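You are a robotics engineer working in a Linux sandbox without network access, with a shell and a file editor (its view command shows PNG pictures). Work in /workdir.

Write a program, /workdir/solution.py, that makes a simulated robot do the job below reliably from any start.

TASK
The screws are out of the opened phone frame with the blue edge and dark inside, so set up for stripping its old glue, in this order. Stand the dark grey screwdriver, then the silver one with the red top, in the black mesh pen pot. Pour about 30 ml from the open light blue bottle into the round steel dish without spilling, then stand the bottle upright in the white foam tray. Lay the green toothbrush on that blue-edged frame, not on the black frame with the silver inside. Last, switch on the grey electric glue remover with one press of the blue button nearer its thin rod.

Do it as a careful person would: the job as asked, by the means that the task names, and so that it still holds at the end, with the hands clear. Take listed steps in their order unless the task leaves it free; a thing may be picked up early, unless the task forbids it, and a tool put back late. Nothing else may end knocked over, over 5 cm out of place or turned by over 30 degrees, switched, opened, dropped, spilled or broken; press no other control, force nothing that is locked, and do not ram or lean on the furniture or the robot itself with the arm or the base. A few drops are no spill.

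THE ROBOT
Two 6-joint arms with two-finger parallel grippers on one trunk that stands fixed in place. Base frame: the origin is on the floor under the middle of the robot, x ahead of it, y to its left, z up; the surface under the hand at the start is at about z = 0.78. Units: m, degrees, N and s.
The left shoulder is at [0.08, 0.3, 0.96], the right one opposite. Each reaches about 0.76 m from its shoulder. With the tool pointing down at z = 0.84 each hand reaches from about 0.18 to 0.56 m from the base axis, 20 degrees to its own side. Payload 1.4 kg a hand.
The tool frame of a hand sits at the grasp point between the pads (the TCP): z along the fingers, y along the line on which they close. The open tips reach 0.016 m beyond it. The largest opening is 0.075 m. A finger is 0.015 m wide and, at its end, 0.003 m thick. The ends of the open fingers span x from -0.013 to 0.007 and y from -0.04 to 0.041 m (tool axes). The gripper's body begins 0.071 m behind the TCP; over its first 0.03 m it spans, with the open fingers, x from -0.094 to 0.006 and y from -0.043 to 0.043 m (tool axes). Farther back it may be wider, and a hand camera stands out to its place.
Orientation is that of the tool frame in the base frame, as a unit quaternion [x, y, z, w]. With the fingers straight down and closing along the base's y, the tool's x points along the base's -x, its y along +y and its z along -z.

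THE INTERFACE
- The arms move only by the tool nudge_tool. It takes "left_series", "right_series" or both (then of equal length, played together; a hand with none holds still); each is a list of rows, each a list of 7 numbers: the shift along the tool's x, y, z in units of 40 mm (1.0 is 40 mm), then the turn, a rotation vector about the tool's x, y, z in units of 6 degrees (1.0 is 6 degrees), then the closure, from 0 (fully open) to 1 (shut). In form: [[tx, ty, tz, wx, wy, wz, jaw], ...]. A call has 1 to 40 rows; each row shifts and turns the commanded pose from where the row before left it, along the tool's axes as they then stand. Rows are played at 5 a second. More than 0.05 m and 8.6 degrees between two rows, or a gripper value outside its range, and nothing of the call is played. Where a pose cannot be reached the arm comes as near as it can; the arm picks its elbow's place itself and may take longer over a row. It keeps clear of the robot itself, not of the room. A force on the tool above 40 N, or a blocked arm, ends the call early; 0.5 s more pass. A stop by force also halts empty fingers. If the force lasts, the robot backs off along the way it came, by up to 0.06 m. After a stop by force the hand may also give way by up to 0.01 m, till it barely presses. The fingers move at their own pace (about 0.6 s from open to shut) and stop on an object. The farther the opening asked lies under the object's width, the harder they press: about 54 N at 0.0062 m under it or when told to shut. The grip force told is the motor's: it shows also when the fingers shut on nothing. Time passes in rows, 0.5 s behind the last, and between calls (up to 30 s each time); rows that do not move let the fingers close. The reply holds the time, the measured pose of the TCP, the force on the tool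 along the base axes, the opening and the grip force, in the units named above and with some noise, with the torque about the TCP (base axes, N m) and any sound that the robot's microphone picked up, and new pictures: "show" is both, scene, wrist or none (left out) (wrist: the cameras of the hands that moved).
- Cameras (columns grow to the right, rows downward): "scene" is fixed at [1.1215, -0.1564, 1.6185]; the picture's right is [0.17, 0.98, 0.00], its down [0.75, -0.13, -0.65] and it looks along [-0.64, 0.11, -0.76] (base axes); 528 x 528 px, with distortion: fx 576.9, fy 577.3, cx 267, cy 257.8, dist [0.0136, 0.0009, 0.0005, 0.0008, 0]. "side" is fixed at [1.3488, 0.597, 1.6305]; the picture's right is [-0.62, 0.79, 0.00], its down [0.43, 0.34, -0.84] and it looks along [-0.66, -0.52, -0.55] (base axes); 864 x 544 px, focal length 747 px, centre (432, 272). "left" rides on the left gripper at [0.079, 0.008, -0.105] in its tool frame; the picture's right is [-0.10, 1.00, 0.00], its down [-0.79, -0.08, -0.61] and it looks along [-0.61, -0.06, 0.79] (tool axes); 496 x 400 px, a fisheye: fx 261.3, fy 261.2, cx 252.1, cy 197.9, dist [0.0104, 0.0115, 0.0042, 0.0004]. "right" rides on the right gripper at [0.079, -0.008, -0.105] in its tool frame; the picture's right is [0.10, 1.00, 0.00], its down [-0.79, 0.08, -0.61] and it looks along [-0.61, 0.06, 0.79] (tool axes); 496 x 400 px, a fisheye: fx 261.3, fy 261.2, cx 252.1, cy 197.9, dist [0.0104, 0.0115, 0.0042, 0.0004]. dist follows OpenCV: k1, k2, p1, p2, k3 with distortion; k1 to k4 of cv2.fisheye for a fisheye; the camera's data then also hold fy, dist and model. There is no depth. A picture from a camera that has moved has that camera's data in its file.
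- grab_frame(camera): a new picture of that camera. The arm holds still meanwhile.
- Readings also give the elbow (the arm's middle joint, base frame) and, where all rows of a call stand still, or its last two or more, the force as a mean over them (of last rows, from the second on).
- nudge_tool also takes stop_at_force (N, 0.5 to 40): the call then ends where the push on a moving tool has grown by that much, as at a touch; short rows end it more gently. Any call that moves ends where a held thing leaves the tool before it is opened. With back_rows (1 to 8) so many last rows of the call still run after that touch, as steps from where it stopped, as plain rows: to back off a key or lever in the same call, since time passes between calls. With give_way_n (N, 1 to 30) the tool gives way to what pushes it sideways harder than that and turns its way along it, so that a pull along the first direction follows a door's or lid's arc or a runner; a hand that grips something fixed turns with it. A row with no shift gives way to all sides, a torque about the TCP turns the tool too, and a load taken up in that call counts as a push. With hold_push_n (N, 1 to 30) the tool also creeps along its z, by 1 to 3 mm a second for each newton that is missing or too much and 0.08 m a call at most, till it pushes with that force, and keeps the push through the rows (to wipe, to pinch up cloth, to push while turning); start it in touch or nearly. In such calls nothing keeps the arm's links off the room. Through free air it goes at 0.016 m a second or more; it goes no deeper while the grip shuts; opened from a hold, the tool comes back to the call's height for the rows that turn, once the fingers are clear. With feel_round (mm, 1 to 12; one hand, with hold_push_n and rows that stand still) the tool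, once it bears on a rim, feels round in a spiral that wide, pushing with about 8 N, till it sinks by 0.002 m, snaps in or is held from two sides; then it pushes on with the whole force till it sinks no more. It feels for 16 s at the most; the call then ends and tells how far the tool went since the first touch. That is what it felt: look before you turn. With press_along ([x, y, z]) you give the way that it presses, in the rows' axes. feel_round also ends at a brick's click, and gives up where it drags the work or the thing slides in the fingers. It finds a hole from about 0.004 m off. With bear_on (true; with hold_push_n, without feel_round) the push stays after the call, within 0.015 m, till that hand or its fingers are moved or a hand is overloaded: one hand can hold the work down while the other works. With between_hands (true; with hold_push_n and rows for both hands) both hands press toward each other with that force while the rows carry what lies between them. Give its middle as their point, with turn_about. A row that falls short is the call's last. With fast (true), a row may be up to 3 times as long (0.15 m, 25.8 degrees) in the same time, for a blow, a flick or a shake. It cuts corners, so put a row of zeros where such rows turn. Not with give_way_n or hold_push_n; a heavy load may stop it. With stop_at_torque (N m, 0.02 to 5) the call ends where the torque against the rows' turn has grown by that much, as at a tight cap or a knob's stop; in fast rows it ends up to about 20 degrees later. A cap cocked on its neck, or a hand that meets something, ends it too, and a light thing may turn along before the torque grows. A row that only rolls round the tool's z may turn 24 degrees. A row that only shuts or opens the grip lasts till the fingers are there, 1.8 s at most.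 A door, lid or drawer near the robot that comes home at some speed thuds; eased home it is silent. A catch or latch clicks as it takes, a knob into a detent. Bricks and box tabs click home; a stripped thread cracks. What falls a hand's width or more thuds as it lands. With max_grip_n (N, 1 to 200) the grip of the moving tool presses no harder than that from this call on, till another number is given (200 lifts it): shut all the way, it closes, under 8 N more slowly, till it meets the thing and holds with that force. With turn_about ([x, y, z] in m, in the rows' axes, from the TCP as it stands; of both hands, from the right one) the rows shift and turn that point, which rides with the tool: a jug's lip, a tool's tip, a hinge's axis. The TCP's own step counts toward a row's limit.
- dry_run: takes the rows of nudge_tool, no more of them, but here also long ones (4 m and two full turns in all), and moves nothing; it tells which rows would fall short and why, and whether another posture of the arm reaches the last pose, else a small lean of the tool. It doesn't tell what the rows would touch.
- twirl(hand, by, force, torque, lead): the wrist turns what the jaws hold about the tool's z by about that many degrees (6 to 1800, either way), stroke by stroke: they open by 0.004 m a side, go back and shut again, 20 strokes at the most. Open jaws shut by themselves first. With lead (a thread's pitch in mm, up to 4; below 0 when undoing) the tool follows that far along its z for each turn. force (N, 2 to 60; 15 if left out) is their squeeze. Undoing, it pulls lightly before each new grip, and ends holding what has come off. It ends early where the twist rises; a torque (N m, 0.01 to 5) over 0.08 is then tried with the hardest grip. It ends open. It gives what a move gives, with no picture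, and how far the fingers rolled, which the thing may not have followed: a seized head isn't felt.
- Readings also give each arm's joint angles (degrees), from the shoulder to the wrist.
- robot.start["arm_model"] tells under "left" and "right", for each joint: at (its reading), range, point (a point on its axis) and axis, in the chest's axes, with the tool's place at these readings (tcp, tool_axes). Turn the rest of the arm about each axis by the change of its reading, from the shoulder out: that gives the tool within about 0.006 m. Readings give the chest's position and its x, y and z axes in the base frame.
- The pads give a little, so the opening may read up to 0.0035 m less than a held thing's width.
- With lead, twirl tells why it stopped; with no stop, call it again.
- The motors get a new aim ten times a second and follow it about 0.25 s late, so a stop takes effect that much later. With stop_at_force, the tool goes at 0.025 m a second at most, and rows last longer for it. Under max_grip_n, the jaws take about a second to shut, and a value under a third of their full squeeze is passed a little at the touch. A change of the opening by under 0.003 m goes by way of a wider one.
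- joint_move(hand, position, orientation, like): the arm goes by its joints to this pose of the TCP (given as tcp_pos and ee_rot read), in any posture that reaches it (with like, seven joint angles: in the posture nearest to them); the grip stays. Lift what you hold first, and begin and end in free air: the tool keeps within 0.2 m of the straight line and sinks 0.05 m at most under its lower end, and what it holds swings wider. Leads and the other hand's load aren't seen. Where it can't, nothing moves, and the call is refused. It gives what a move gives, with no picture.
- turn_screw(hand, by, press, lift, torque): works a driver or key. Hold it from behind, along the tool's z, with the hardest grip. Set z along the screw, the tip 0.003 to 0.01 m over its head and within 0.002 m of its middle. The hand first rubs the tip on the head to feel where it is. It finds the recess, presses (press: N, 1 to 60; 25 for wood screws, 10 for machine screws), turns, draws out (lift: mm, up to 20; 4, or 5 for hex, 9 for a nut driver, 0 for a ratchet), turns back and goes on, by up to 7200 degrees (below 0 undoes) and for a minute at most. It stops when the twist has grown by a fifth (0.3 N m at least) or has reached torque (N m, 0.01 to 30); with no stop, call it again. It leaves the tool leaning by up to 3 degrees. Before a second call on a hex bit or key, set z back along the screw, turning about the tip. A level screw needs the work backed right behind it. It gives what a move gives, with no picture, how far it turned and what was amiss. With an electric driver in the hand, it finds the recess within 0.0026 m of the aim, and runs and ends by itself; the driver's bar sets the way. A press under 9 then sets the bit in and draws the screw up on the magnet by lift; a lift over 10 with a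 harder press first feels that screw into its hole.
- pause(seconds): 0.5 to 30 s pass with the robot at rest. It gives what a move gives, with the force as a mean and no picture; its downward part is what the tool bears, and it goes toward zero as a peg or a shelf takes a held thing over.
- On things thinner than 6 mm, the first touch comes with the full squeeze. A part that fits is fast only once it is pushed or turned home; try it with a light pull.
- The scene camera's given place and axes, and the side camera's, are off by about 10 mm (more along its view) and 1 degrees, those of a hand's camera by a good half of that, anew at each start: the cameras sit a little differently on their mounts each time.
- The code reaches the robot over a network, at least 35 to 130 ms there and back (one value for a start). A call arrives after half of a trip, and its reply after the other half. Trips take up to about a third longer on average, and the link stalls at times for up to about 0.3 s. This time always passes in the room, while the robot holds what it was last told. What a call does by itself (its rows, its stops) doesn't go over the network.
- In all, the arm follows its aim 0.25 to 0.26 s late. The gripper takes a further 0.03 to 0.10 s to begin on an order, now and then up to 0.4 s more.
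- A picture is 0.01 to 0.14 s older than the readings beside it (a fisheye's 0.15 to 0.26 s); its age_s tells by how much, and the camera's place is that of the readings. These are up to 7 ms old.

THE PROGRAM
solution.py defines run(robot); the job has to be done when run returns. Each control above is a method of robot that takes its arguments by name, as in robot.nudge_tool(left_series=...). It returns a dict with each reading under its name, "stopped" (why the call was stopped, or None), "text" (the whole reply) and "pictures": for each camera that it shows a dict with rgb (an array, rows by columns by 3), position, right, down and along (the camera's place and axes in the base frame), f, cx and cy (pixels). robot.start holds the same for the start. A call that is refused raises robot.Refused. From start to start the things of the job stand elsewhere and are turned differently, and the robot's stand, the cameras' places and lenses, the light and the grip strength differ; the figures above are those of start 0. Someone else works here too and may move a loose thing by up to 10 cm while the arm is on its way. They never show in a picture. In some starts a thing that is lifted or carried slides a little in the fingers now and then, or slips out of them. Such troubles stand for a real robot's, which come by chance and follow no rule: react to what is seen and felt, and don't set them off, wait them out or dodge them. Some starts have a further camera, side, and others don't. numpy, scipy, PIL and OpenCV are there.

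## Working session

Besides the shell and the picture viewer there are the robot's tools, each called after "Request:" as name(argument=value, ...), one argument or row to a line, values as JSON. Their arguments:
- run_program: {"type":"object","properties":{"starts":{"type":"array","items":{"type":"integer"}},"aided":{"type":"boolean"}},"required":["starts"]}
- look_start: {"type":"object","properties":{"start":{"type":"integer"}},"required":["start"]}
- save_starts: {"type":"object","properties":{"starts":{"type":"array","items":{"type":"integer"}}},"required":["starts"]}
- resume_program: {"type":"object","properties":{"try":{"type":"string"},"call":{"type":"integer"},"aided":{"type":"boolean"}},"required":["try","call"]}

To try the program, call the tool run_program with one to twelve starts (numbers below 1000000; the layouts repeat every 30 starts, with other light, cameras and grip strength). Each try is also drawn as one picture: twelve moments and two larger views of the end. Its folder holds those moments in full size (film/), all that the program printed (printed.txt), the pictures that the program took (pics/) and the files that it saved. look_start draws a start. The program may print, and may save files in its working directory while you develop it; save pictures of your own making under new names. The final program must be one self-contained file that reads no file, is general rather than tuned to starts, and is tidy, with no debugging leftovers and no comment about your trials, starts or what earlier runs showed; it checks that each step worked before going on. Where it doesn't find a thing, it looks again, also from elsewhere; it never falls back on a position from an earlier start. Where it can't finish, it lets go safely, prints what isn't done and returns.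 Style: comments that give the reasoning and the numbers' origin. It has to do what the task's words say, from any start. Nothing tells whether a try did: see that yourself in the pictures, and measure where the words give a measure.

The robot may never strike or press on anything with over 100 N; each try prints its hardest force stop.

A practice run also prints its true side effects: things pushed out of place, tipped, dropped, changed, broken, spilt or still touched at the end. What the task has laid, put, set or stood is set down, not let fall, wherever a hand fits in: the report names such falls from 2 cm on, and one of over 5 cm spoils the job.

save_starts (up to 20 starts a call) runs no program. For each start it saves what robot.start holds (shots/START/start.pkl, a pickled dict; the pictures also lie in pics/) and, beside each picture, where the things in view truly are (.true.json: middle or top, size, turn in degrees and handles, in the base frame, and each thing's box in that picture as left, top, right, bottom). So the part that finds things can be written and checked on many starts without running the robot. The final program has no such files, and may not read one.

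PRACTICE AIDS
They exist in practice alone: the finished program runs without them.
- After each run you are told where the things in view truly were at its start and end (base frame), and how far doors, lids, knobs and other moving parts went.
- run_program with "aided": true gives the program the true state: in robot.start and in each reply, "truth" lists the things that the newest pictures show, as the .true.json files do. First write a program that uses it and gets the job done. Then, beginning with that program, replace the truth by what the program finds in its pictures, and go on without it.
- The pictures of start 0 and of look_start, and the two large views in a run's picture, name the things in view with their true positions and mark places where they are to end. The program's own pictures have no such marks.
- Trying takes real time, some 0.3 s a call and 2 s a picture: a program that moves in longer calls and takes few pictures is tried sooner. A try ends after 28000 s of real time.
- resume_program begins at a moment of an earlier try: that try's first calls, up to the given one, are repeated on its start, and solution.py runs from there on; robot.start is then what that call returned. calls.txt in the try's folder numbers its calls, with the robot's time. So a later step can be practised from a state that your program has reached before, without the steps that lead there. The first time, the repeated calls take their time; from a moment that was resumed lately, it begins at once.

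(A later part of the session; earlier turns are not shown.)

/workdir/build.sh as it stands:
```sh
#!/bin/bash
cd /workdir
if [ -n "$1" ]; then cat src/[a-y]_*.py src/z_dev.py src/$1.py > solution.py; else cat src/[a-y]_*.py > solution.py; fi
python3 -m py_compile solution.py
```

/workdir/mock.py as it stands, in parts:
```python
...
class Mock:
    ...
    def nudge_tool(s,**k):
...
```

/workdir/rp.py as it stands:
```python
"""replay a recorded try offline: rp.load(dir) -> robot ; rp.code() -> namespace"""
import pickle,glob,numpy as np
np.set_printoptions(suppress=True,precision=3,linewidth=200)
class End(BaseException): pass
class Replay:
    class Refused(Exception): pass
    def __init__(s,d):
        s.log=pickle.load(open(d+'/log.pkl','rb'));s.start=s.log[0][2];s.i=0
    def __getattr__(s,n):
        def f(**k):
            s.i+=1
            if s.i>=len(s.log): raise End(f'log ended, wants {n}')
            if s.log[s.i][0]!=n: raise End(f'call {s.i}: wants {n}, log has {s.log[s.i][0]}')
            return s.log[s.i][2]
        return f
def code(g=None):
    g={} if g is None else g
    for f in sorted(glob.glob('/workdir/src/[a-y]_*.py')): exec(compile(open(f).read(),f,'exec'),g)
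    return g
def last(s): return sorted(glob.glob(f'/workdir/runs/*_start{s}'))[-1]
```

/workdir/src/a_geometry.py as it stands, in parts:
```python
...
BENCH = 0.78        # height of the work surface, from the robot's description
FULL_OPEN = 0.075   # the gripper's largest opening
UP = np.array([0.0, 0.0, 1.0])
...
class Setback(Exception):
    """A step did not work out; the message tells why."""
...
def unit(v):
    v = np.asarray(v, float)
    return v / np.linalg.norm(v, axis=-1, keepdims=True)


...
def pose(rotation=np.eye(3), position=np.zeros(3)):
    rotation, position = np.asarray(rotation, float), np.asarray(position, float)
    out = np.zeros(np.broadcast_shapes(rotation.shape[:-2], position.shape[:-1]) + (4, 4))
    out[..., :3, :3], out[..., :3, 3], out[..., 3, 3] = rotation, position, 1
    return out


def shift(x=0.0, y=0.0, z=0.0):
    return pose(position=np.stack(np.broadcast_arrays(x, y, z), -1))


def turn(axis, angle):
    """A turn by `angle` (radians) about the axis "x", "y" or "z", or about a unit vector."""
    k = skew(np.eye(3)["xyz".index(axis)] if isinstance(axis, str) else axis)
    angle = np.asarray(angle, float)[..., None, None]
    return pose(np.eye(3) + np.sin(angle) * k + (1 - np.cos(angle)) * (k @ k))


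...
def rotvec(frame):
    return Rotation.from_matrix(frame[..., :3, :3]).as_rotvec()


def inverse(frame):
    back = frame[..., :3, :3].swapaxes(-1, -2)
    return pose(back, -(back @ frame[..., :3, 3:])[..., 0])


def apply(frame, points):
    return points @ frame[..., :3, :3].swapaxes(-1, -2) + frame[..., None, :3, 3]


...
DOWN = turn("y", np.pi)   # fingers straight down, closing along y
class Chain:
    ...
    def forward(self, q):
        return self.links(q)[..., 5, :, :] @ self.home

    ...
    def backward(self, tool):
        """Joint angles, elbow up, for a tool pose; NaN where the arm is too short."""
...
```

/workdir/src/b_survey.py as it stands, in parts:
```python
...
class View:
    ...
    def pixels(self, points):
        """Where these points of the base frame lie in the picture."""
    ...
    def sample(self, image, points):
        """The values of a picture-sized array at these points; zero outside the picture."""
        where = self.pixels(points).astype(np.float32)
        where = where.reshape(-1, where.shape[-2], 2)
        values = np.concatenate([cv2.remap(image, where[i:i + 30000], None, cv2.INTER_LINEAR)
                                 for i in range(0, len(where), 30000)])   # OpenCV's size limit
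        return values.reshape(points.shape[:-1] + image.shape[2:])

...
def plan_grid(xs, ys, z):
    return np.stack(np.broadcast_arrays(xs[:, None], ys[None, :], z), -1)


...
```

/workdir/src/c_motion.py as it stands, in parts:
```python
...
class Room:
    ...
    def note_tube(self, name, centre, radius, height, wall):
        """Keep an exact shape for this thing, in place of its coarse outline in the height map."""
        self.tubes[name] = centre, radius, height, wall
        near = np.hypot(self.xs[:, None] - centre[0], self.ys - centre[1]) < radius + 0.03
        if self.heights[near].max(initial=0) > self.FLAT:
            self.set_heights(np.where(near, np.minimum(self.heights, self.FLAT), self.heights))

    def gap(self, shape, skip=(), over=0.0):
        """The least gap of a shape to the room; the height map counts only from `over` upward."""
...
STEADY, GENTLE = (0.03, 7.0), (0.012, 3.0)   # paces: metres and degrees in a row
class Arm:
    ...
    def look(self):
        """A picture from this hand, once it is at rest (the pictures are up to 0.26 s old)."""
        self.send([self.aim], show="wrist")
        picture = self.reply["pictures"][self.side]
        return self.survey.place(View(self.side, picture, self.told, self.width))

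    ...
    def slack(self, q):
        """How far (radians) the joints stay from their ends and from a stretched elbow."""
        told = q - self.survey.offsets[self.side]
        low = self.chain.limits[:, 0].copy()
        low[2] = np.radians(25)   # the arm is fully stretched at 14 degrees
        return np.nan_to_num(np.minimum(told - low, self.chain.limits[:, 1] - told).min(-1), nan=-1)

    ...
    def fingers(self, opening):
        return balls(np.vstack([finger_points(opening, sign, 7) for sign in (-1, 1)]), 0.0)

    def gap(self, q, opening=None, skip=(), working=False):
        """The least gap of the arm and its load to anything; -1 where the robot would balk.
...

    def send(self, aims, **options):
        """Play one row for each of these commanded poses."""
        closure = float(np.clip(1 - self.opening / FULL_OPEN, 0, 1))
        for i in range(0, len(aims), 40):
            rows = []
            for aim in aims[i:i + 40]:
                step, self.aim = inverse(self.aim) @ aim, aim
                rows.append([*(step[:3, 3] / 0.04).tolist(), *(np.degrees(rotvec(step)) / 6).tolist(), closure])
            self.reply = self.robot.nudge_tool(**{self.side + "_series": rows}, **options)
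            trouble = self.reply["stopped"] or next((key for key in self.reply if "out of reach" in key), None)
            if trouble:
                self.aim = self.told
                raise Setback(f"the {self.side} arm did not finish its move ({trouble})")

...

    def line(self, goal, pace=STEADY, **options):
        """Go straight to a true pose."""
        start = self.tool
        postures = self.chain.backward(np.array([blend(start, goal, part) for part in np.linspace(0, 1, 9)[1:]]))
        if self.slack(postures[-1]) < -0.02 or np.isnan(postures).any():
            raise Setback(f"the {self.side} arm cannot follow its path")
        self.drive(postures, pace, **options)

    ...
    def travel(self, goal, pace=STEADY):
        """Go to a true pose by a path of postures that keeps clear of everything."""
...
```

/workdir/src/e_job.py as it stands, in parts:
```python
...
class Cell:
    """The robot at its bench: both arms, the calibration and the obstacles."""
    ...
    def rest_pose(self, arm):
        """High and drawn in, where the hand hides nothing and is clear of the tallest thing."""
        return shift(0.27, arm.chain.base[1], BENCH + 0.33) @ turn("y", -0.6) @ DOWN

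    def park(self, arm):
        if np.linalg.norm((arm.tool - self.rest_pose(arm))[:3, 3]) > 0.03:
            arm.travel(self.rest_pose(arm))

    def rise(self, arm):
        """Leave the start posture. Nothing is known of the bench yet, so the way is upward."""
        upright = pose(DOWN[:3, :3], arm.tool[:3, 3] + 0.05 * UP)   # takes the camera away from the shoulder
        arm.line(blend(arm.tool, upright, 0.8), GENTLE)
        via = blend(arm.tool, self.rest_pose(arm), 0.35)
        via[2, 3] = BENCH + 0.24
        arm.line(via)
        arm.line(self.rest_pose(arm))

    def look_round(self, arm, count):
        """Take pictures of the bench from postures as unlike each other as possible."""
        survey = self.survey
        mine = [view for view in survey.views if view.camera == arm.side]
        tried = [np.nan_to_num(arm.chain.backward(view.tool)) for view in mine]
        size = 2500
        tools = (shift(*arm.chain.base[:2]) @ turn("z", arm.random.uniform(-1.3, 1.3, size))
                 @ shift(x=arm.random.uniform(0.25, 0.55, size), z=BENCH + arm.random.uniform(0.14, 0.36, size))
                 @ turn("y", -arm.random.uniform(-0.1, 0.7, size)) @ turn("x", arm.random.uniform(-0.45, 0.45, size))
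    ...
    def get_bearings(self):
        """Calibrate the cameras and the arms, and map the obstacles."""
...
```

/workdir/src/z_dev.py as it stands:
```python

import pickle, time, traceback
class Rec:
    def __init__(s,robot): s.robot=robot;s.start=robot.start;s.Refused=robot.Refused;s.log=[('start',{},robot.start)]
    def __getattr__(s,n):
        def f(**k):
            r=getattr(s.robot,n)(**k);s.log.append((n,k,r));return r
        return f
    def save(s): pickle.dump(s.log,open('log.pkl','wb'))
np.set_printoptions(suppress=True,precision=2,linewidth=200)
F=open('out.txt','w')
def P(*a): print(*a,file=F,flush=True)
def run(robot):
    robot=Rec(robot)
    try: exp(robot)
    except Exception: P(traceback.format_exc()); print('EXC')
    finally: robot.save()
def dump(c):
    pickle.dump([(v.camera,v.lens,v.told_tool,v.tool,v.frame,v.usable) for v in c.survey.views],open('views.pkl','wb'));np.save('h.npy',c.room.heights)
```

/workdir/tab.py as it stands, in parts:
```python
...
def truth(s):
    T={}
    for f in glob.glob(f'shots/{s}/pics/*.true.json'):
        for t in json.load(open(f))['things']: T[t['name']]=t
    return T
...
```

```bash
cd /workdir
python3 - <<'E'
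p='src/c_motion.py';s=open(p).read()
a=s.index('    def send(self');b=s.index('    def line(self')
s=s[:a]+'''    def rows(self, aims):
        """The rows that lead from the present commanded pose through these."""
        steps = inverse(np.array([self.aim, *aims[:-1]])) @ np.array(aims)
        closure = np.full(len(steps), np.clip(1 - self.opening / FULL_OPEN, 0, 1))
        return {self.side + "_series": np.c_[steps[:, :3, 3] / 0.04, np.degrees(rotvec(steps)) / 6, closure].tolist()}

    def send(self, aims, **options):
        """Play one row for each of these commanded poses."""
        for i in range(0, len(aims), 40):
            self.reply = self.robot.nudge_tool(**self.rows(aims[i:i + 40]), **options)
            self.aim = aims[i:i + 40][-1]
            trouble = self.reply["stopped"] or next((key for key in self.reply if "out of reach" in key), None)
            if trouble:
                self.aim = self.told
                raise Setback(f"the {self.side} arm did not finish its move ({trouble})")

    def aims(self, postures, pace):
        """Commanded poses through these true postures, in steps no longer than the pace."""
        told = np.vstack([self.chain.backward(self.aim), postures - self.survey.offsets[self.side]])
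        told[0] = np.where(np.isnan(told[0]), told[1], told[0])
        dense = np.vstack([np.linspace(a, b, 2 + int(abs(b - a).max() / 0.02))[1:] for a, b in zip(told, told[1:])])
        dense = np.vstack([told[0], dense])
        tools = self.chain.forward(dense)
        steps = inverse(tools[:-1]) @ tools[1:]
        effort = np.max([np.linalg.norm(steps[:, :3, 3], axis=1) / pace[0],
                         np.degrees(np.linalg.norm(rotvec(steps), axis=1)) / pace[1],
                         np.degrees(abs(np.diff(dense, axis=0)).max(1)) / (1.5 * pace[1])], 0)
        effort = np.r_[0, np.cumsum(effort + 1e-9)]
        marks = np.linspace(0, effort[-1], int(np.ceil(effort[-1])) + 1)[1:]
        return self.chain.forward(np.stack([np.interp(marks, effort, joint) for joint in dense.T], 1))

    def drive(self, postures, pace=STEADY, **options):
        self.send(self.aims(postures, pace), **options)

    def allowed(self, postures):
        """Whether the robot's own check against meeting itself passes this path."""
        aims = self.aims(postures, STEADY)
        aims = aims[np.unique(np.linspace(0, len(aims) - 1, 40).astype(int))]
        return not any("fall short" in key for key in self.robot.dry_run(**self.rows(aims)))

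'''+s[b:]
open(p,'w').write(s)
p='src/e_job.py';s=open(p).read()
a=s.index('        upright = pose(');b=s.index('    def look_round')
s=s[:a]+'''        for tilt in (0.0, 0.3, 0.5):   # a tightly folded arm can only rise with its hand tilting forward
            raised = pose((turn("y", -tilt) @ arm.tool)[:3, :3], arm.tool[:3, 3] + 0.04 * UP)
            path = arm.chain.backward(np.array([raised, self.rest_pose(arm)]))
            if not np.isnan(path).any() and arm.allowed(path):
                return arm.drive(path)
        raise Setback(f"the {arm.side} arm cannot leave its start posture")

'''+s[b:]
open(p,'w').write(s)
E
cat >> rp.py <<'E'
def views(d,g):
    out=[]
    for cam,lens,tt,tool,frame,us in pickle.load(open(d+'/views.pkl','rb')):
        v=g['View'](cam,lens,tt,0.075);v.tool,v.frame=tool,frame;out.append(v)
    return out
E
cat > t_ortho.py <<'E'
import rp,sys;rp.code(globals())
V=rp.views(sys.argv[1],globals())
xs,ys=np.arange(.25,.82,.001),np.arange(-.55,.55,.001);g=plan_grid(xs,ys,BENCH+.007)
I=[];W=[]
for v in V:
    line=v.eye-g;d=np.linalg.norm(line,axis=-1);w=(v.lens['f']/d)**2*(line[...,2]/d)**2*v.sample(v.usable,g)
    I.append(v.sample(v.smooth,g));W.append(w)
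I,W=np.array(I),np.array(W)
o=np.argsort(-W,0)[:5];top=np.take_along_axis(I,o[...,None],0)
im=np.median(top,0);cv2.imwrite('view/o.png',im[...,::-1].clip(0,255).astype(np.uint8))
h=np.load(sys.argv[1]+'/h.npy');cv2.imwrite('view/h.png',cv2.resize((np.sqrt(h/.26)*255).astype(np.uint8),None,fx=3,fy=3,interpolation=0))
E
python3 t_ortho.py runs/010_start19
```

```text
(no output)
```

View /workdir/view/o.png

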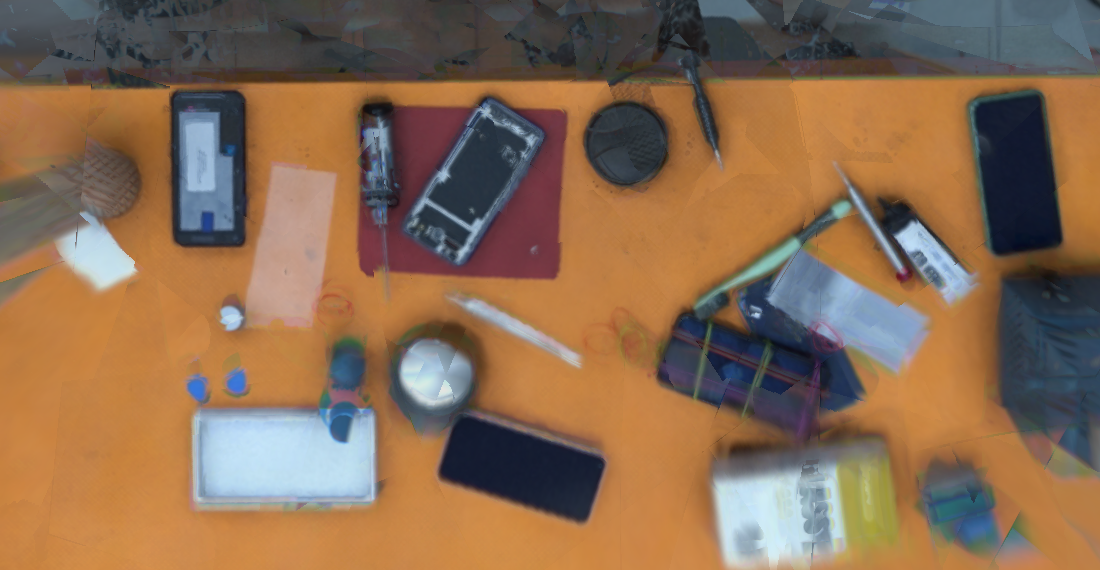

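View /workdir/view/h.png

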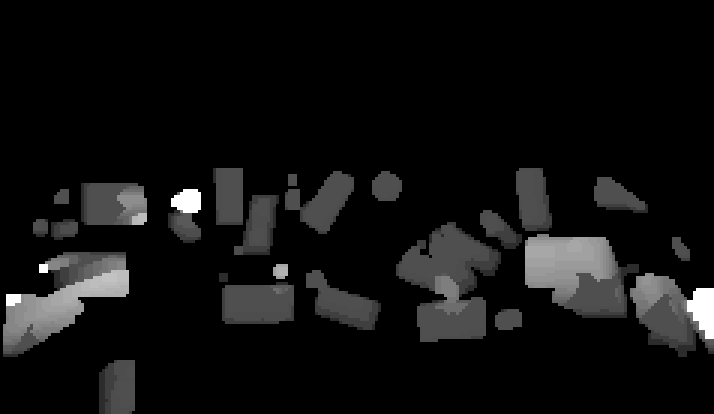

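```bash
cd /workdir; python3 - <<'E'
p='src/e_job.py';s=open(p).read()
s+='''
    def peek(self, point, arms=None, avoid=(), far=0.19, slant=0.0):
        """A close picture of a point, about `slant` off the vertical and unlike the views in `avoid`."""
        best = []
        for arm in arms or self.arms.values():
            size, draw = 1500, arm.random.uniform
            heading = np.arctan2(*(point - arm.chain.base)[1::-1])
            # The point is to lie in the middle of the picture's upper half, clear of the fingers.
            ray = turn("z", draw(-np.pi, np.pi, size)) @ turn("y", draw(0, 1.1, size))
            away = far * draw(1, 1.6, size)
            tools = (pose(position=point) @ ray @ shift(z=away) @ inverse(pose(ray[:, :3, :3])) @ ray
                     @ turn("z", draw(-np.pi, np.pi, size)) @ DOWN @ turn("y", 0.33) @ shift(-0.079, 0, 0.105))
            q = arm.chain.backward(tools)
            good = np.flatnonzero(arm.slack(q) > 0.08)
            good = good[arm.gap(q[good], FULL_OPEN) > 0.03] if len(good) else good
            for k in good:
                line = ray[k, :3, 2]
                alike = max([line @ unit(view.eye - point) for view in avoid], default=0)
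                best.append((abs(np.arccos(line[2]) - slant) + 4 * away[k] + 6 * max(alike - 0.8, 0)
                             + 0.1 * abs(q[k] - arm.q).max(), arm, tools[k]))
        if not best:
            raise Setback("no hand can get a close view")
        _, arm, tool = min(best, key=lambda option: option[0])
        self.park(arm.other)
        arm.opening = FULL_OPEN
        arm.travel(tool)
        return arm.look()
'''
open(p,'w').write(s)
E
cat > src/z_exp.py <<'E'
def exp(robot):
    c=Cell(robot);c.get_bearings();S=c.survey;dump(c)
    T={}
    for l in robot.log:
        for t in l[2].get('truth',[]): T[t['name']]=t
    pickle.dump(T,open('truth.pkl','wb'));P(list(T))
    c.room.note_tube('pot',np.array(T['pen pot']['centre']),.055,.1,.055)
    c.room.note_tube('bottle',np.array(T['alcohol bottle']['centre']),.035,.125,.035)
    out=[]
    for n in ('grey precision screwdriver','silver precision screwdriver','cleaning toothbrush','pen pot','blue phone frame','electric glue remover','alcohol bottle','steel screw dish','foam screen tray'):
        if n not in T: continue
        p=np.array(T[n].get('centre',T[n].get('top')));vs=[]
        for sl in (0,.7):
            try: vs.append(c.peek(p,avoid=vs,slant=sl))
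            except Setback as e: P(n,e)
        out+=[(n,(v.camera,v.lens,v.told_tool,v.tool,v.frame,v.usable)) for v in vs]
    pickle.dump(out,open('close.pkl','wb'))
E
./build.sh z_exp
```

```text
(no output)
```

Request:
run_program(
  starts=[0,15,9,23],
  aided=true,
)

```text
start 0: the program ran to its end; ended at 164 s after 73 calls; force stops 0; side effects: none; picture: runs/012_start0/film.png
truly, at the start (base frame, m): grey precision screwdriver middle [0.395, 0.164, 0.787], turned 125.0 degrees; pen pot middle [0.47, 0.026, 0.829], turned 82.0 degrees; silver precision screwdriver middle [0.486, 0.262, 0.786], turned -148.0 degrees; alcohol bottle middle [0.619, -0.291, 0.841], turned -57.0 degrees; steel screw dish middle [0.64, -0.17, 0.792], turned -90.0 degrees; foam screen tray top [0.72, -0.32, 0.784], turned -90.0 degrees; cleaning toothbrush middle [0.528, 0.168, 0.786], turned -56.0 degrees; blue phone frame middle [0.448, -0.13, 0.786], turned -123.0 degrees; glue remover power button middle [0.454, -0.221, 0.807], slid to -0.0 (shut 0.0, open 0.002); glue remover speed button middle [0.413, -0.223, 0.807], slid to -0.0 (shut 0.0, open 0.002); electric glue remover middle [0.421, -0.223, 0.794], turned 3.0 degrees; black phone frame middle [0.433, -0.394, 0.784], turned -90.0 degrees; screen glue tube middle [0.517, 0.316, 0.79], turned -138.0 degrees; phone middle [0.445, 0.41, 0.784], turned -82.0 degrees; peeled screen film middle [0.511, -0.313, 0.78], its own corners [[0.436, -0.267, 0.78], [0.428, -0.333, 0.78], [0.588, -0.365, 0.78], [0.591, -0.293, 0.781]], 100% lying open; silver screwdriver swivel top middle [0.544, 0.297, 0.789], turned to -0.0 degrees (shut 0.0, open 360.0)
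truly, at the end (base frame, m): grey precision screwdriver middle [0.395, 0.164, 0.787], turned 125.0 degrees; pen pot middle [0.47, 0.026, 0.829], turned 82.0 degrees; silver precision screwdriver middle [0.486, 0.262, 0.786], turned -148.0 degrees; alcohol bottle middle [0.619, -0.291, 0.841], turned -57.0 degrees; steel screw dish middle [0.64, -0.17, 0.792], turned -90.0 degrees; foam screen tray top [0.72, -0.32, 0.784], turned -90.0 degrees; cleaning toothbrush middle [0.528, 0.168, 0.786], turned -56.0 degrees; blue phone frame middle [0.448, -0.13, 0.786], turned -123.0 degrees; glue remover power button middle [0.454, -0.221, 0.807], slid to -0.0 (shut 0.0, open 0.002); opening pick middle [0.652, -0.409, 0.78], turned -70.0 degrees; opening pick middle [0.643, -0.369, 0.78], turned 60.0 degrees; alcohol bottle cap middle [0.58, -0.37, 0.788], turned -90.0 degrees; foam screen tray middle [0.72, -0.32, 0.787], turned -90.0 degrees; red rubber band middle [0.573, -0.273, 0.781]; steel contact pin middle [0.568, -0.273, 0.781], turned -95.0 degrees; peeled screen film middle [0.511, -0.313, 0.78], its own corners [[0.436, -0.267, 0.78], [0.428, -0.333, 0.78], [0.588, -0.365, 0.78], [0.591, -0.293, 0.781]], 100% lying open
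truly, parts that move: glue remover power button slides from 0 (shut) to 2 (open) mm: -0 at the start, -0 to -0 on the way, -0 at the end; glue remover speed button slides from 0 (shut) to 2 (open) mm: -0 at the start, -0 to -0 on the way, -0 at the end; silver screwdriver swivel top turns from 0 (shut) to 360 (open) degrees: -0 at the start, -0 to -0 on the way, -0 at the end; glue remover rod turns from 0 (shut) to 360 (open) degrees: 0 at the start, 0 to 0 on the way, 0 at the end; contact cleaner spray button slides from 0 (shut) to 2 (open) mm: -0 at the start, -0 to -0 on the way, -0 at the end; grey screwdriver swivel top turns from 0 (shut) to 360 (open) degrees: -0 at the start, -0 to -0 on the way, -0 at the end; screen heater dial turns from 0 (shut) to 180 (open) degrees: 0 at the start, 0 to 0 on the way, 0 at the end; screen heater switch turns from -9 (shut) to 9 (open) degrees: -9 at the start, -9 to -9 on the way, -9 at the end

start 15: the program ran to its end; ended at 0 s after 3 calls; force stops 0; side effects: none; picture: runs/012_start15/film.png
truly, at the start (base frame, m): grey precision screwdriver middle [0.395, -0.163, 0.787], turned 80.0 degrees; pen pot middle [0.296, -0.272, 0.829], turned -20.0 degrees; silver precision screwdriver middle [0.528, -0.158, 0.786], turned 167.0 degrees; alcohol bottle middle [0.252, -0.626, 0.841], turned -44.0 degrees; steel screw dish middle [0.332, -0.573, 0.792], turned -135.0 degrees; foam screen tray top [0.283, -0.735, 0.784], turned -135.0 degrees; cleaning toothbrush middle [0.492, -0.255, 0.786], turned -101.0 degrees; blue phone frame middle [0.224, -0.406, 0.786], turned -169.0 degrees; work mat middle [0.225, -0.424, 0.781], turned -135.0 degrees; grey screwdriver swivel top middle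 [0.385, -0.222, 0.789], turned to -0.0 degrees (shut 0.0, open 360.0); electric glue remover middle [0.139, -0.449, 0.793], turned -42.0 degrees; glue remover rod middle [0.216, -0.517, 0.794], turned to 0.0 degrees (shut 0.0, open 360.0); tweezers spring leg middle [0.353, -0.489, 0.785], turned to -0.0 degrees (shut 0.0, open 3.0); steel tweezers middle [0.356, -0.488, 0.781], turned -164.0 degrees; orange rubber band middle [0.44, -0.409, 0.782]; orange rubber band middle [0.43, -0.437, 0.781]
truly, at the end (base frame, m): grey precision screwdriver middle [0.395, -0.163, 0.787], turned 80.0 degrees; pen pot middle [0.296, -0.272, 0.829], turned -20.0 degrees; silver precision screwdriver middle [0.528, -0.158, 0.786], turned 167.0 degrees; alcohol bottle middle [0.252, -0.626, 0.841], turned -44.0 degrees; steel screw dish middle [0.332, -0.573, 0.792], turned -135.0 degrees; foam screen tray top [0.283, -0.735, 0.784], turned -135.0 degrees; cleaning toothbrush middle [0.492, -0.255, 0.786], turned -101.0 degrees; blue phone frame middle [0.224, -0.406, 0.786], turned -169.0 degrees; work mat middle [0.225, -0.424, 0.781], turned -135.0 degrees; grey screwdriver swivel top middle [0.385, -0.222, 0.789], turned to -0.0 degrees (shut 0.0, open 360.0); electric glue remover middle [0.139, -0.449, 0.793], turned -42.0 degrees; glue remover rod middle [0.216, -0.517, 0.794], turned to 0.0 degrees (shut 0.0, open 360.0); tweezers spring leg middle [0.353, -0.489, 0.785], turned to -0.0 degrees (shut 0.0, open 3.0); steel tweezers middle [0.356, -0.488, 0.781], turned -164.0 degrees; orange rubber band middle [0.44, -0.409, 0.782]; orange rubber band middle [0.43, -0.437, 0.781]
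truly, parts that move: grey screwdriver swivel top turns from 0 (shut) to 360 (open) degrees: -0 at the start, -0 to -0 on the way, -0 at the end; glue remover rod turns from 0 (shut) to 360 (open) degrees: 0 at the start, 0 to 0 on the way, 0 at the end; tweezers spring leg turns from 0 (shut) to 3 (open) degrees: -0 at the start, -0 to -0 on the way, -0 at the end
EXC

start 9: the program ran to its end; ended at 169 s after 73 calls; force stops 0; side effects: none; picture: runs/012_start9/film.png
truly, at the start (base frame, m): grey precision screwdriver middle [0.395, 0.214, 0.787], turned 125.0 degrees; pen pot middle [0.458, 0.067, 0.829], turned 65.0 degrees; silver precision screwdriver middle [0.486, 0.312, 0.786], turned -148.0 degrees; alcohol bottle middle [0.589, -0.369, 0.841], turned -174.0 degrees; steel screw dish middle [0.601, -0.137, 0.792], turned -91.0 degrees; foam screen tray top [0.72, -0.27, 0.784], turned -90.0 degrees; cleaning toothbrush middle [0.528, 0.218, 0.786], turned -56.0 degrees; blue phone frame middle [0.448, -0.08, 0.786], turned -123.0 degrees; glue remover power button middle [0.454, -0.171, 0.807], slid to -0.0 (shut 0.0, open 0.002); black phone frame middle [0.433, -0.344, 0.784], turned -90.0 degrees; contact cleaner can middle [0.446, -0.447, 0.896], turned 154.0 degrees; glue remover speed button middle [0.413, -0.173, 0.807], slid to -0.0 (shut 0.0, open 0.002); peeled screen film middle [0.511, -0.263, 0.78], its own corners [[0.436, -0.217, 0.78], [0.428, -0.283, 0.78], [0.588, -0.315, 0.78], [0.591, -0.243, 0.781]], 100% lying open; electric glue remover middle [0.421, -0.172, 0.794], turned 3.0 degrees; screen glue tube middle [0.517, 0.366, 0.79], turned -138.0 degrees; grey screwdriver swivel top middle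 [0.429, 0.165, 0.789], turned to -0.0 degrees (shut 0.0, open 360.0)
truly, at the end (base frame, m): grey precision screwdriver middle [0.395, 0.214, 0.787], turned 125.0 degrees; pen pot middle [0.458, 0.067, 0.829], turned 65.0 degrees; silver precision screwdriver middle [0.486, 0.312, 0.786], turned -148.0 degrees; alcohol bottle middle [0.589, -0.369, 0.841], turned -174.0 degrees; steel screw dish middle [0.601, -0.137, 0.792], turned -91.0 degrees; foam screen tray top [0.72, -0.27, 0.784], turned -90.0 degrees; cleaning toothbrush middle [0.528, 0.218, 0.786], turned -56.0 degrees; blue phone frame middle [0.448, -0.08, 0.786], turned -123.0 degrees; glue remover power button middle [0.454, -0.171, 0.807], slid to -0.0 (shut 0.0, open 0.002); foam screen tray middle [0.72, -0.27, 0.787], turned -90.0 degrees; opening pick middle [0.643, -0.319, 0.78], turned 60.0 degrees; red rubber band middle [0.573, -0.223, 0.781]; steel contact pin middle [0.568, -0.223, 0.781], turned -95.0 degrees; alcohol bottle cap middle [0.58, -0.32, 0.788], turned -90.0 degrees; opening pick middle [0.652, -0.359, 0.78], turned -70.0 degrees; glue remover rod middle [0.524, -0.167, 0.794], turned to -0.1 degrees (shut 0.0, open 360.0)
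truly, parts that move: glue remover power button slides from 0 (shut) to 2 (open) mm: -0 at the start, -0 to -0 on the way, -0 at the end; glue remover speed button slides from 0 (shut) to 2 (open) mm: -0 at the start, -0 to -0 on the way, -0 at the end; grey screwdriver swivel top turns from 0 (shut) to 360 (open) degrees: -0 at the start, -0 to -0 on the way, -0 at the end; contact cleaner spray button slides from 0 (shut) to 2 (open) mm: -0 at the start, -0 to -0 on the way, -0 at the end; screen heater dial turns from 0 (shut) to 180 (open) degrees: 0 at the start, 0 to 0 on the way, 0 at the end; silver screwdriver swivel top turns from 0 (shut) to 360 (open) degrees: -0 at the start, -0 to -0 on the way, -0 at the end; glue remover rod turns from 0 (shut) to 360 (open) degrees: -0.1 at the start, -0.1 to -0.1 on the way, -0.1 at the end; tweezers spring leg turns from 0 (shut) to 3 (open) degrees: -0 at the start, -0 to -0 on the way, -0 at the end

start 23: the program ran to its end; ended at 162 s after 73 calls; force stops 0; side effects: none; picture: runs/012_start23/film.png
truly, at the start (base frame, m): grey precision screwdriver middle [0.4, 0.245, 0.787], turned 17.0 degrees; pen pot middle [0.4, 0.157, 0.829], turned 101.0 degrees; silver precision screwdriver middle [0.486, 0.362, 0.786], turned -148.0 degrees; alcohol bottle middle [0.595, -0.338, 0.841], turned -134.0 degrees; steel screw dish middle [0.64, -0.07, 0.792], turned -90.0 degrees; foam screen tray top [0.72, -0.22, 0.784], turned -90.0 degrees; cleaning toothbrush middle [0.528, 0.268, 0.786], turned -56.0 degrees; blue phone frame middle [0.448, -0.03, 0.786], turned -123.0 degrees; glue remover power button middle [0.454, -0.121, 0.807], slid to -0.0 (shut 0.0, open 0.002);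 grey screwdriver swivel top middle [0.343, 0.229, 0.788], turned to -0.0 degrees (shut 0.0, open 360.0); black phone frame middle [0.433, -0.294, 0.784], turned -90.0 degrees; contact cleaner can middle [0.446, -0.397, 0.896], turned 154.0 degrees; screen glue tube middle [0.517, 0.416, 0.79], turned -138.0 degrees; silver screwdriver swivel top middle [0.544, 0.397, 0.789], turned to -0.0 degrees (shut 0.0, open 360.0); contact cleaner spray button middle [0.446, -0.397, 1.021], slid to -0.0 (shut 0.0, open 0.002); SIM card middle [0.584, 0.253, 0.781], turned -90.0 degrees
truly, at the end (base frame, m): grey precision screwdriver middle [0.4, 0.245, 0.787], turned 17.0 degrees; pen pot middle [0.4, 0.157, 0.829], turned 101.0 degrees; silver precision screwdriver middle [0.486, 0.362, 0.786], turned -148.0 degrees; alcohol bottle middle [0.595, -0.338, 0.841], turned -134.0 degrees; steel screw dish middle [0.64, -0.07, 0.792], turned -90.0 degrees; foam screen tray top [0.72, -0.22, 0.784], turned -90.0 degrees; cleaning toothbrush middle [0.528, 0.268, 0.786], turned -56.0 degrees; blue phone frame middle [0.448, -0.03, 0.786], turned -123.0 degrees; glue remover power button middle [0.454, -0.121, 0.807], slid to -0.0 (shut 0.0, open 0.002); foam screen tray middle [0.72, -0.22, 0.787], turned -90.0 degrees; opening pick middle [0.643, -0.269, 0.78], turned 60.0 degrees; red rubber band middle [0.573, -0.173, 0.781]; steel contact pin middle [0.568, -0.173, 0.781], turned -95.0 degrees; alcohol bottle cap middle [0.58, -0.27, 0.788], turned -90.0 degrees; opening pick middle [0.652, -0.309, 0.78], turned -70.0 degrees; glue remover rod middle [0.524, -0.117, 0.794], turned to 0.0 degrees (shut 0.0, open 360.0)
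truly, parts that move: glue remover power button slides from 0 (shut) to 2 (open) mm: -0 at the start, -0 to -0 on the way, -0 at the end; grey screwdriver swivel top turns from 0 (shut) to 360 (open) degrees: -0 at the start, -0 to -0 on the way, -0 at the end; silver screwdriver swivel top turns from 0 (shut) to 360 (open) degrees: -0 at the start, -0 to -0 on the way, -0 at the end; contact cleaner spray button slides from 0 (shut) to 2 (open) mm: -0 at the start, -0 to -0 on the way, -0 at the end; glue remover speed button slides from 0 (shut) to 2 (open) mm: -0 at the start, -0 to -0 on the way, -0 at the end; screen heater dial turns from 0 (shut) to 180 (open) degrees: 0 at the start, 0 to 0 on the way, 0 at the end; screen heater switch turns from -9 (shut) to 9 (open) degrees: -9 at the start, -9 to -9 on the way, -9 at the end; tweezers spring leg turns from 0 (shut) to 3 (open) degrees: -0 at the start, -0 to -0 on the way, -0 at the end
```

```bash
cd /workdir; tail -3 runs/012_start15/out.txt; python3 - <<'E'
import rp
r=rp.Replay('runs/012_start15')
for l in r.log[1:]: print(l[2]['text'][:250])
E
cat >> rp.py <<'E'
def mk(t,g):
    cam,lens,tt,tool,frame,us=t;v=g['View'](cam,lens,tt,0.075);v.tool,v.frame=tool,frame;return v
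def close(d,g): return [(n,mk(t,g)) for n,t in pickle.load(open(d+'/close.pkl','rb'))]
E
cat > t_close.py <<'E'
import rp,sys,pickle;rp.code(globals())
names=sys.argv[1].split(',');rows=[]
for d in sys.argv[3:]:
    T=pickle.load(open(d+'/truth.pkl','rb'));row=[]
    for n,v in rp.close(d,globals()):
        if any(k in n for k in names):
            p=np.array(T[n].get('centre',T[n].get('top')));u,w=v.pixels(p);h=int(sys.argv[2])
            im=cv2.getRectSubPix(v.lens['rgb'],(2*h,2*h),(float(u),float(w)));row.append(cv2.resize(im,(330,330),interpolation=cv2.INTER_CUBIC))
    rows.append(np.hstack(row))
cv2.imwrite('view/o.png',np.vstack(rows)[...,::-1])
E
python3 t_close.py grey,silver 90 runs/012_start{0,9,23}
```

```text
    raise Setback(f"the {arm.side} arm cannot leave its start posture")
<run_path>.Setback: the left arm cannot leave its start posture

left hand would fall short: row 1, 2, 3, 4, 5, 6, 7, 8 (row 1: the arm would meet the robot's body; short by 0.028 m and 0.0 degrees; another posture of the arm reaches the last pose)
left hand would fall short: row 3, 4, 5, 6, 7, 8, 9, 10 (row 3: the arm would meet the robot's body; short by 0.015 m and 3.0 degrees; another posture of the arm reaches the last pose)
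left hand would fall short: row 2, 3, 4, 5, 6, 7, 8, 9, 10, 11, 12 (row 2: the arm would meet the robot's body; short by 0.01 m and 6.0 degrees; another posture of the arm reaches the last pose)
```

View /workdir/view/o.png

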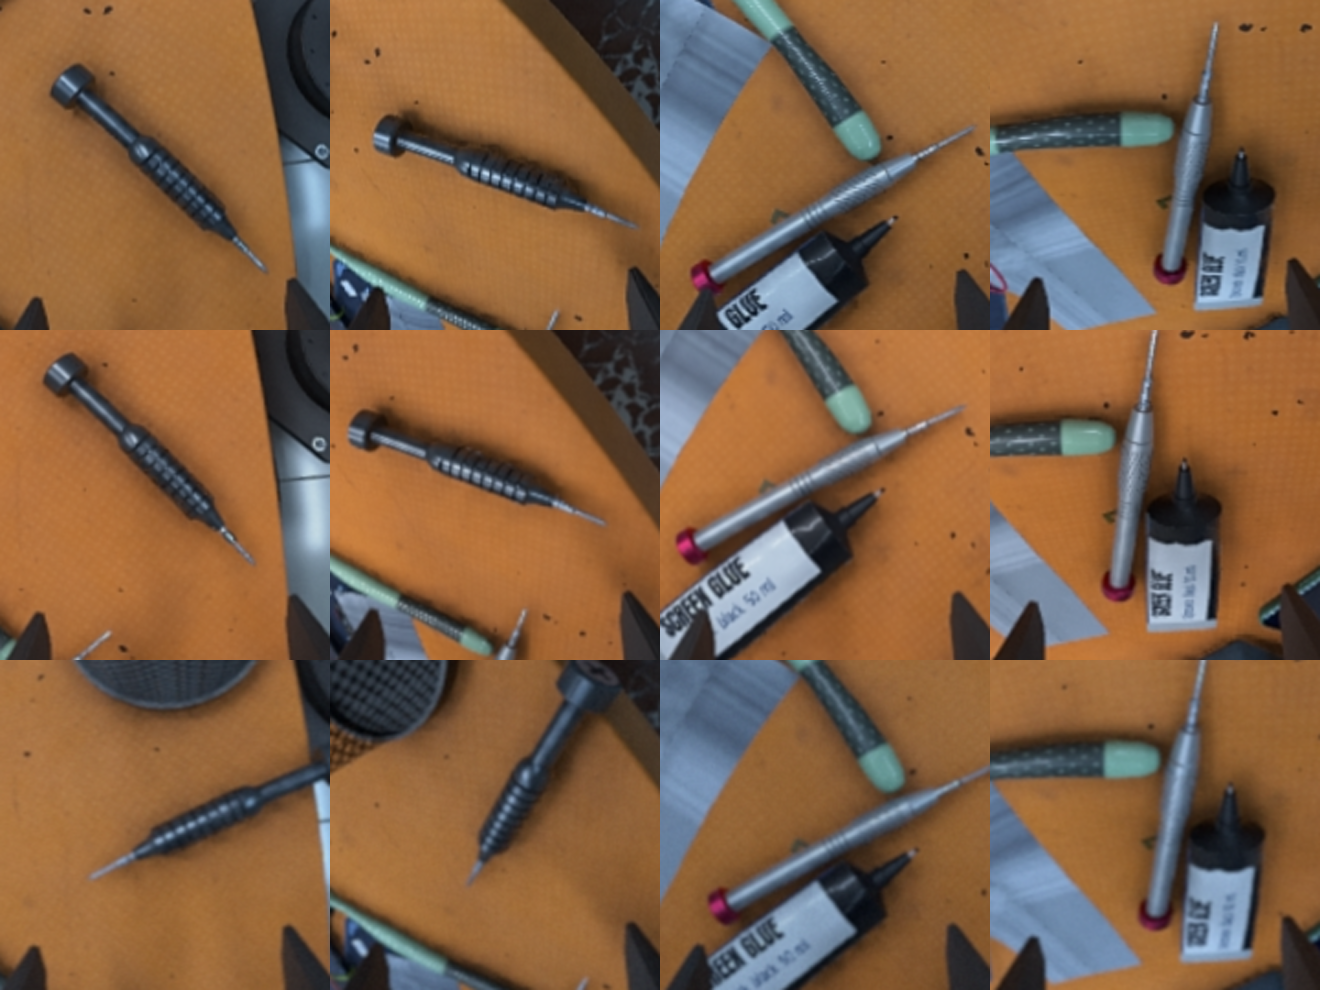

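```bash
cd /workdir; python3 t_close.py pot,frame,remover 110 runs/012_start{0,9,23}; python3 -c "
import cv2;i=cv2.imread('view/o.png');cv2.imwrite('view/o.png',cv2.resize(i[:660],None,fx=.75,fy=.75,interpolation=cv2.INTER_AREA))"; cp view/o.png view/o1.png; python3 t_close.py bottle,dish,tray 110 runs/012_start{0,9,23}; python3 -c "
import cv2;i=cv2.imread('view/o.png');cv2.imwrite('view/o.png',cv2.resize(i[:660],None,fx=.75,fy=.75,interpolation=cv2.INTER_AREA))"
```

```text
(no output)
```

View /workdir/view/o1.png

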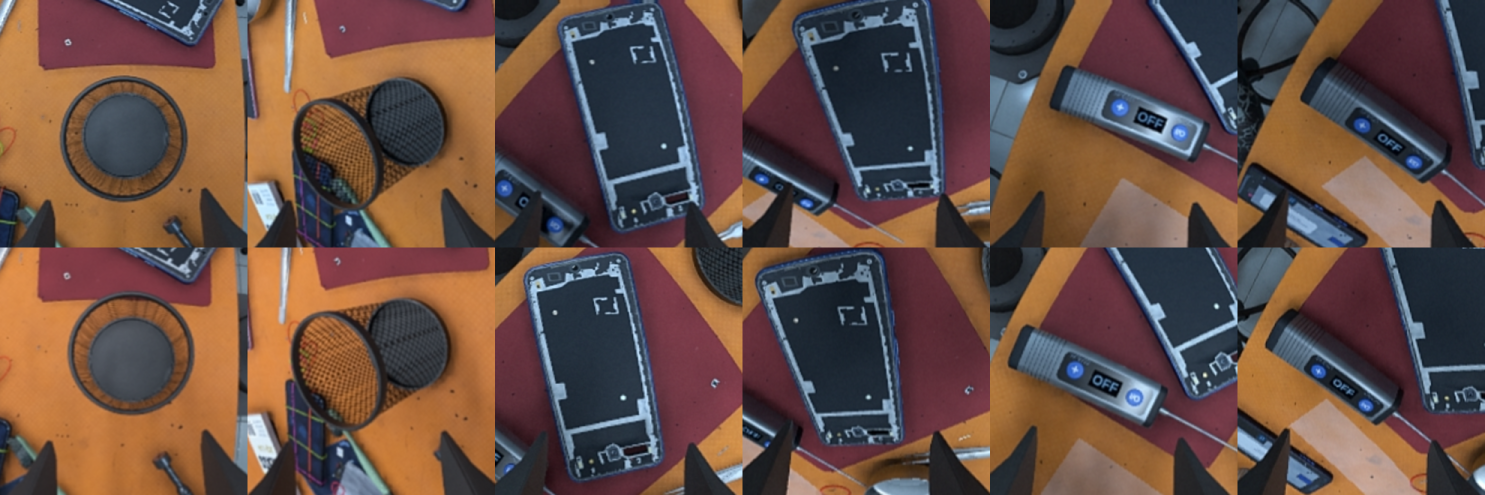

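View /workdir/view/o.png

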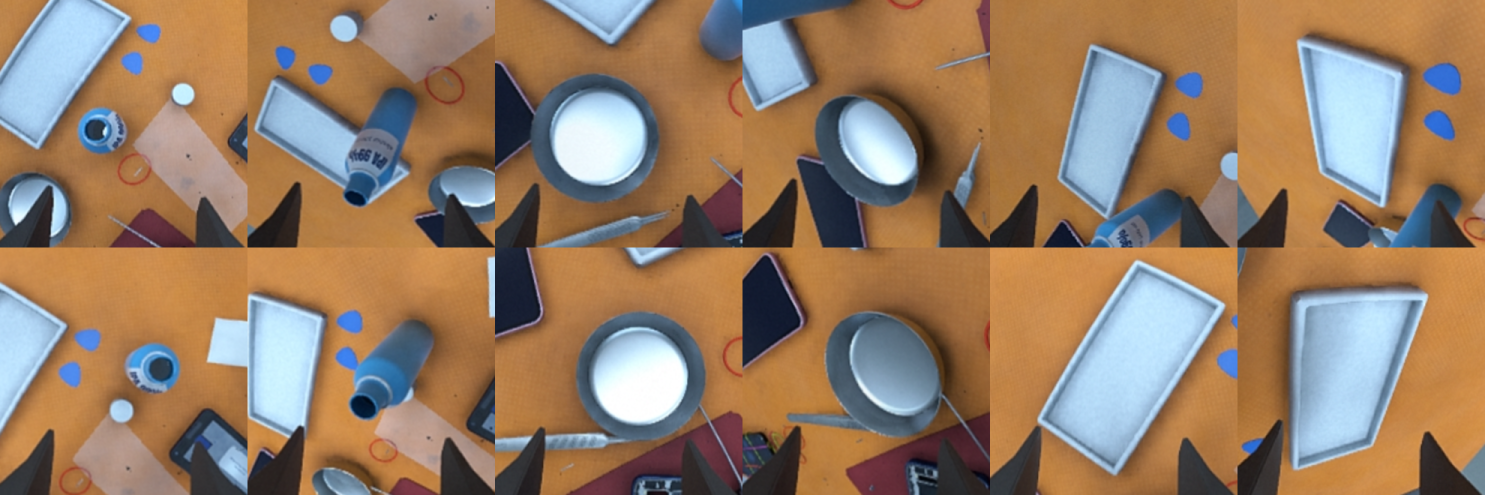

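```bash
cd /workdir; cat > t_rect.py <<'E'
import rp,sys,pickle;rp.code(globals())
d='runs/012_start0';T=pickle.load(open(d+'/truth.pkl','rb'));C=rp.close(d,globals());rows=[]
for key,z,L,W,dy,k in (('grey',.007,.11,.016,0,0),('silver',.006,.11,.016,0,0),('tooth',.007,.11,.02,0,0),('remover',.028,.11,.024,0,0),('blue ph',.009,.11,.048,90,0)):
    n,v=[(n,v) for n,v in C if key in n][k];p=np.array(T[n]['centre']);c=.0002
    F=shift(p[0],p[1],BENCH+z)@turn('z',np.radians(T[n]['yaw']+dy))
    g=plan_grid(np.arange(-L,L,c),np.arange(W,-W,-c),0).swapaxes(0,1)
    im=v.sample(v.smooth,apply(F,g)).clip(0,255).astype(np.uint8).copy()
    for x in range(0,im.shape[1],50): cv2.line(im,(x,0),(x,14 if x==550 else 6),(255,255,255),1)
    for y in range(im.shape[0]//2%25,im.shape[0],25): cv2.line(im,(0,y),(6,y),(255,255,255),1)
    rows.append(im)
cv2.imwrite('view/o.png',np.vstack(rows)[...,::-1]);print([r.shape for r in rows])
for n,t in T.items():
    if any(k in n for k in('swivel','tube','rod','button','tray','bottle','dish')): print(n,{a:b for a,b in t.items() if a not in('name','box')})
E
python3 t_rect.py
```

```text
[(160, 1100, 3), (160, 1100, 3), (200, 1100, 3), (240, 1100, 3), (480, 1100, 3)]
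alcohol bottle {'centre': [0.619, -0.291, 0.841], 'size': [0.037, 0.037, 0.123], 'yaw': -57.0, 'tilt': 0, 'foot_top_z': [0.78, 0.903]}
steel screw dish {'centre': [0.64, -0.17, 0.792], 'size': [0.092, 0.09, 0.025], 'yaw': -90.0, 'tilt': 0, 'foot_top_z': [0.78, 0.805]}
foam screen tray {'top': [0.72, -0.32, 0.784], 'size': [0.166, 0.078], 'yaw': -90.0}
glue remover power button {'centre': [0.454, -0.221, 0.807], 'handles': [[0.454, -0.221, 0.808]], 'moves': 'slides', 'axis': [0.0, 0.0, -1.0], 'now': -0.0, 'shut_open': [0.0, 0.002]}
glue remover speed button {'centre': [0.413, -0.223, 0.807], 'handles': [[0.413, -0.223, 0.808]], 'moves': 'slides', 'axis': [0.0, 0.0, -1.0], 'now': -0.0, 'shut_open': [0.0, 0.002]}
screen glue tube {'centre': [0.517, 0.316, 0.79], 'size': [0.144, 0.042, 0.02], 'yaw': -138.0, 'tilt': 0, 'foot_top_z': [0.78, 0.8]}
silver screwdriver swivel top {'centre': [0.544, 0.297, 0.789], 'moves': 'turns', 'axis': [-0.85, -0.52, -0.03], 'pivot': [0.548, 0.3, 0.789], 'now': -0.0, 'shut_open': [0.0, 360.0]}
glue remover rod {'centre': [0.524, -0.217, 0.794], 'moves': 'turns', 'axis': [1.0, 0.05, 0.0], 'pivot': [0.473, -0.22, 0.794], 'now': 0.0, 'shut_open': [0.0, 360.0]}
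contact cleaner spray button {'centre': [0.446, -0.497, 1.021], 'handles': [[0.446, -0.497, 1.027]], 'moves': 'slides', 'axis': [0.0, 0.0, -1.0], 'now': -0.0, 'shut_open': [0.0, 0.002]}
grey screwdriver swivel top {'centre': [0.429, 0.115, 0.789], 'moves': 'turns', 'axis': [-0.57, 0.82, -0.03], 'pivot': [0.432, 0.111, 0.789], 'now': -0.0, 'shut_open': [0.0, 360.0]}
```

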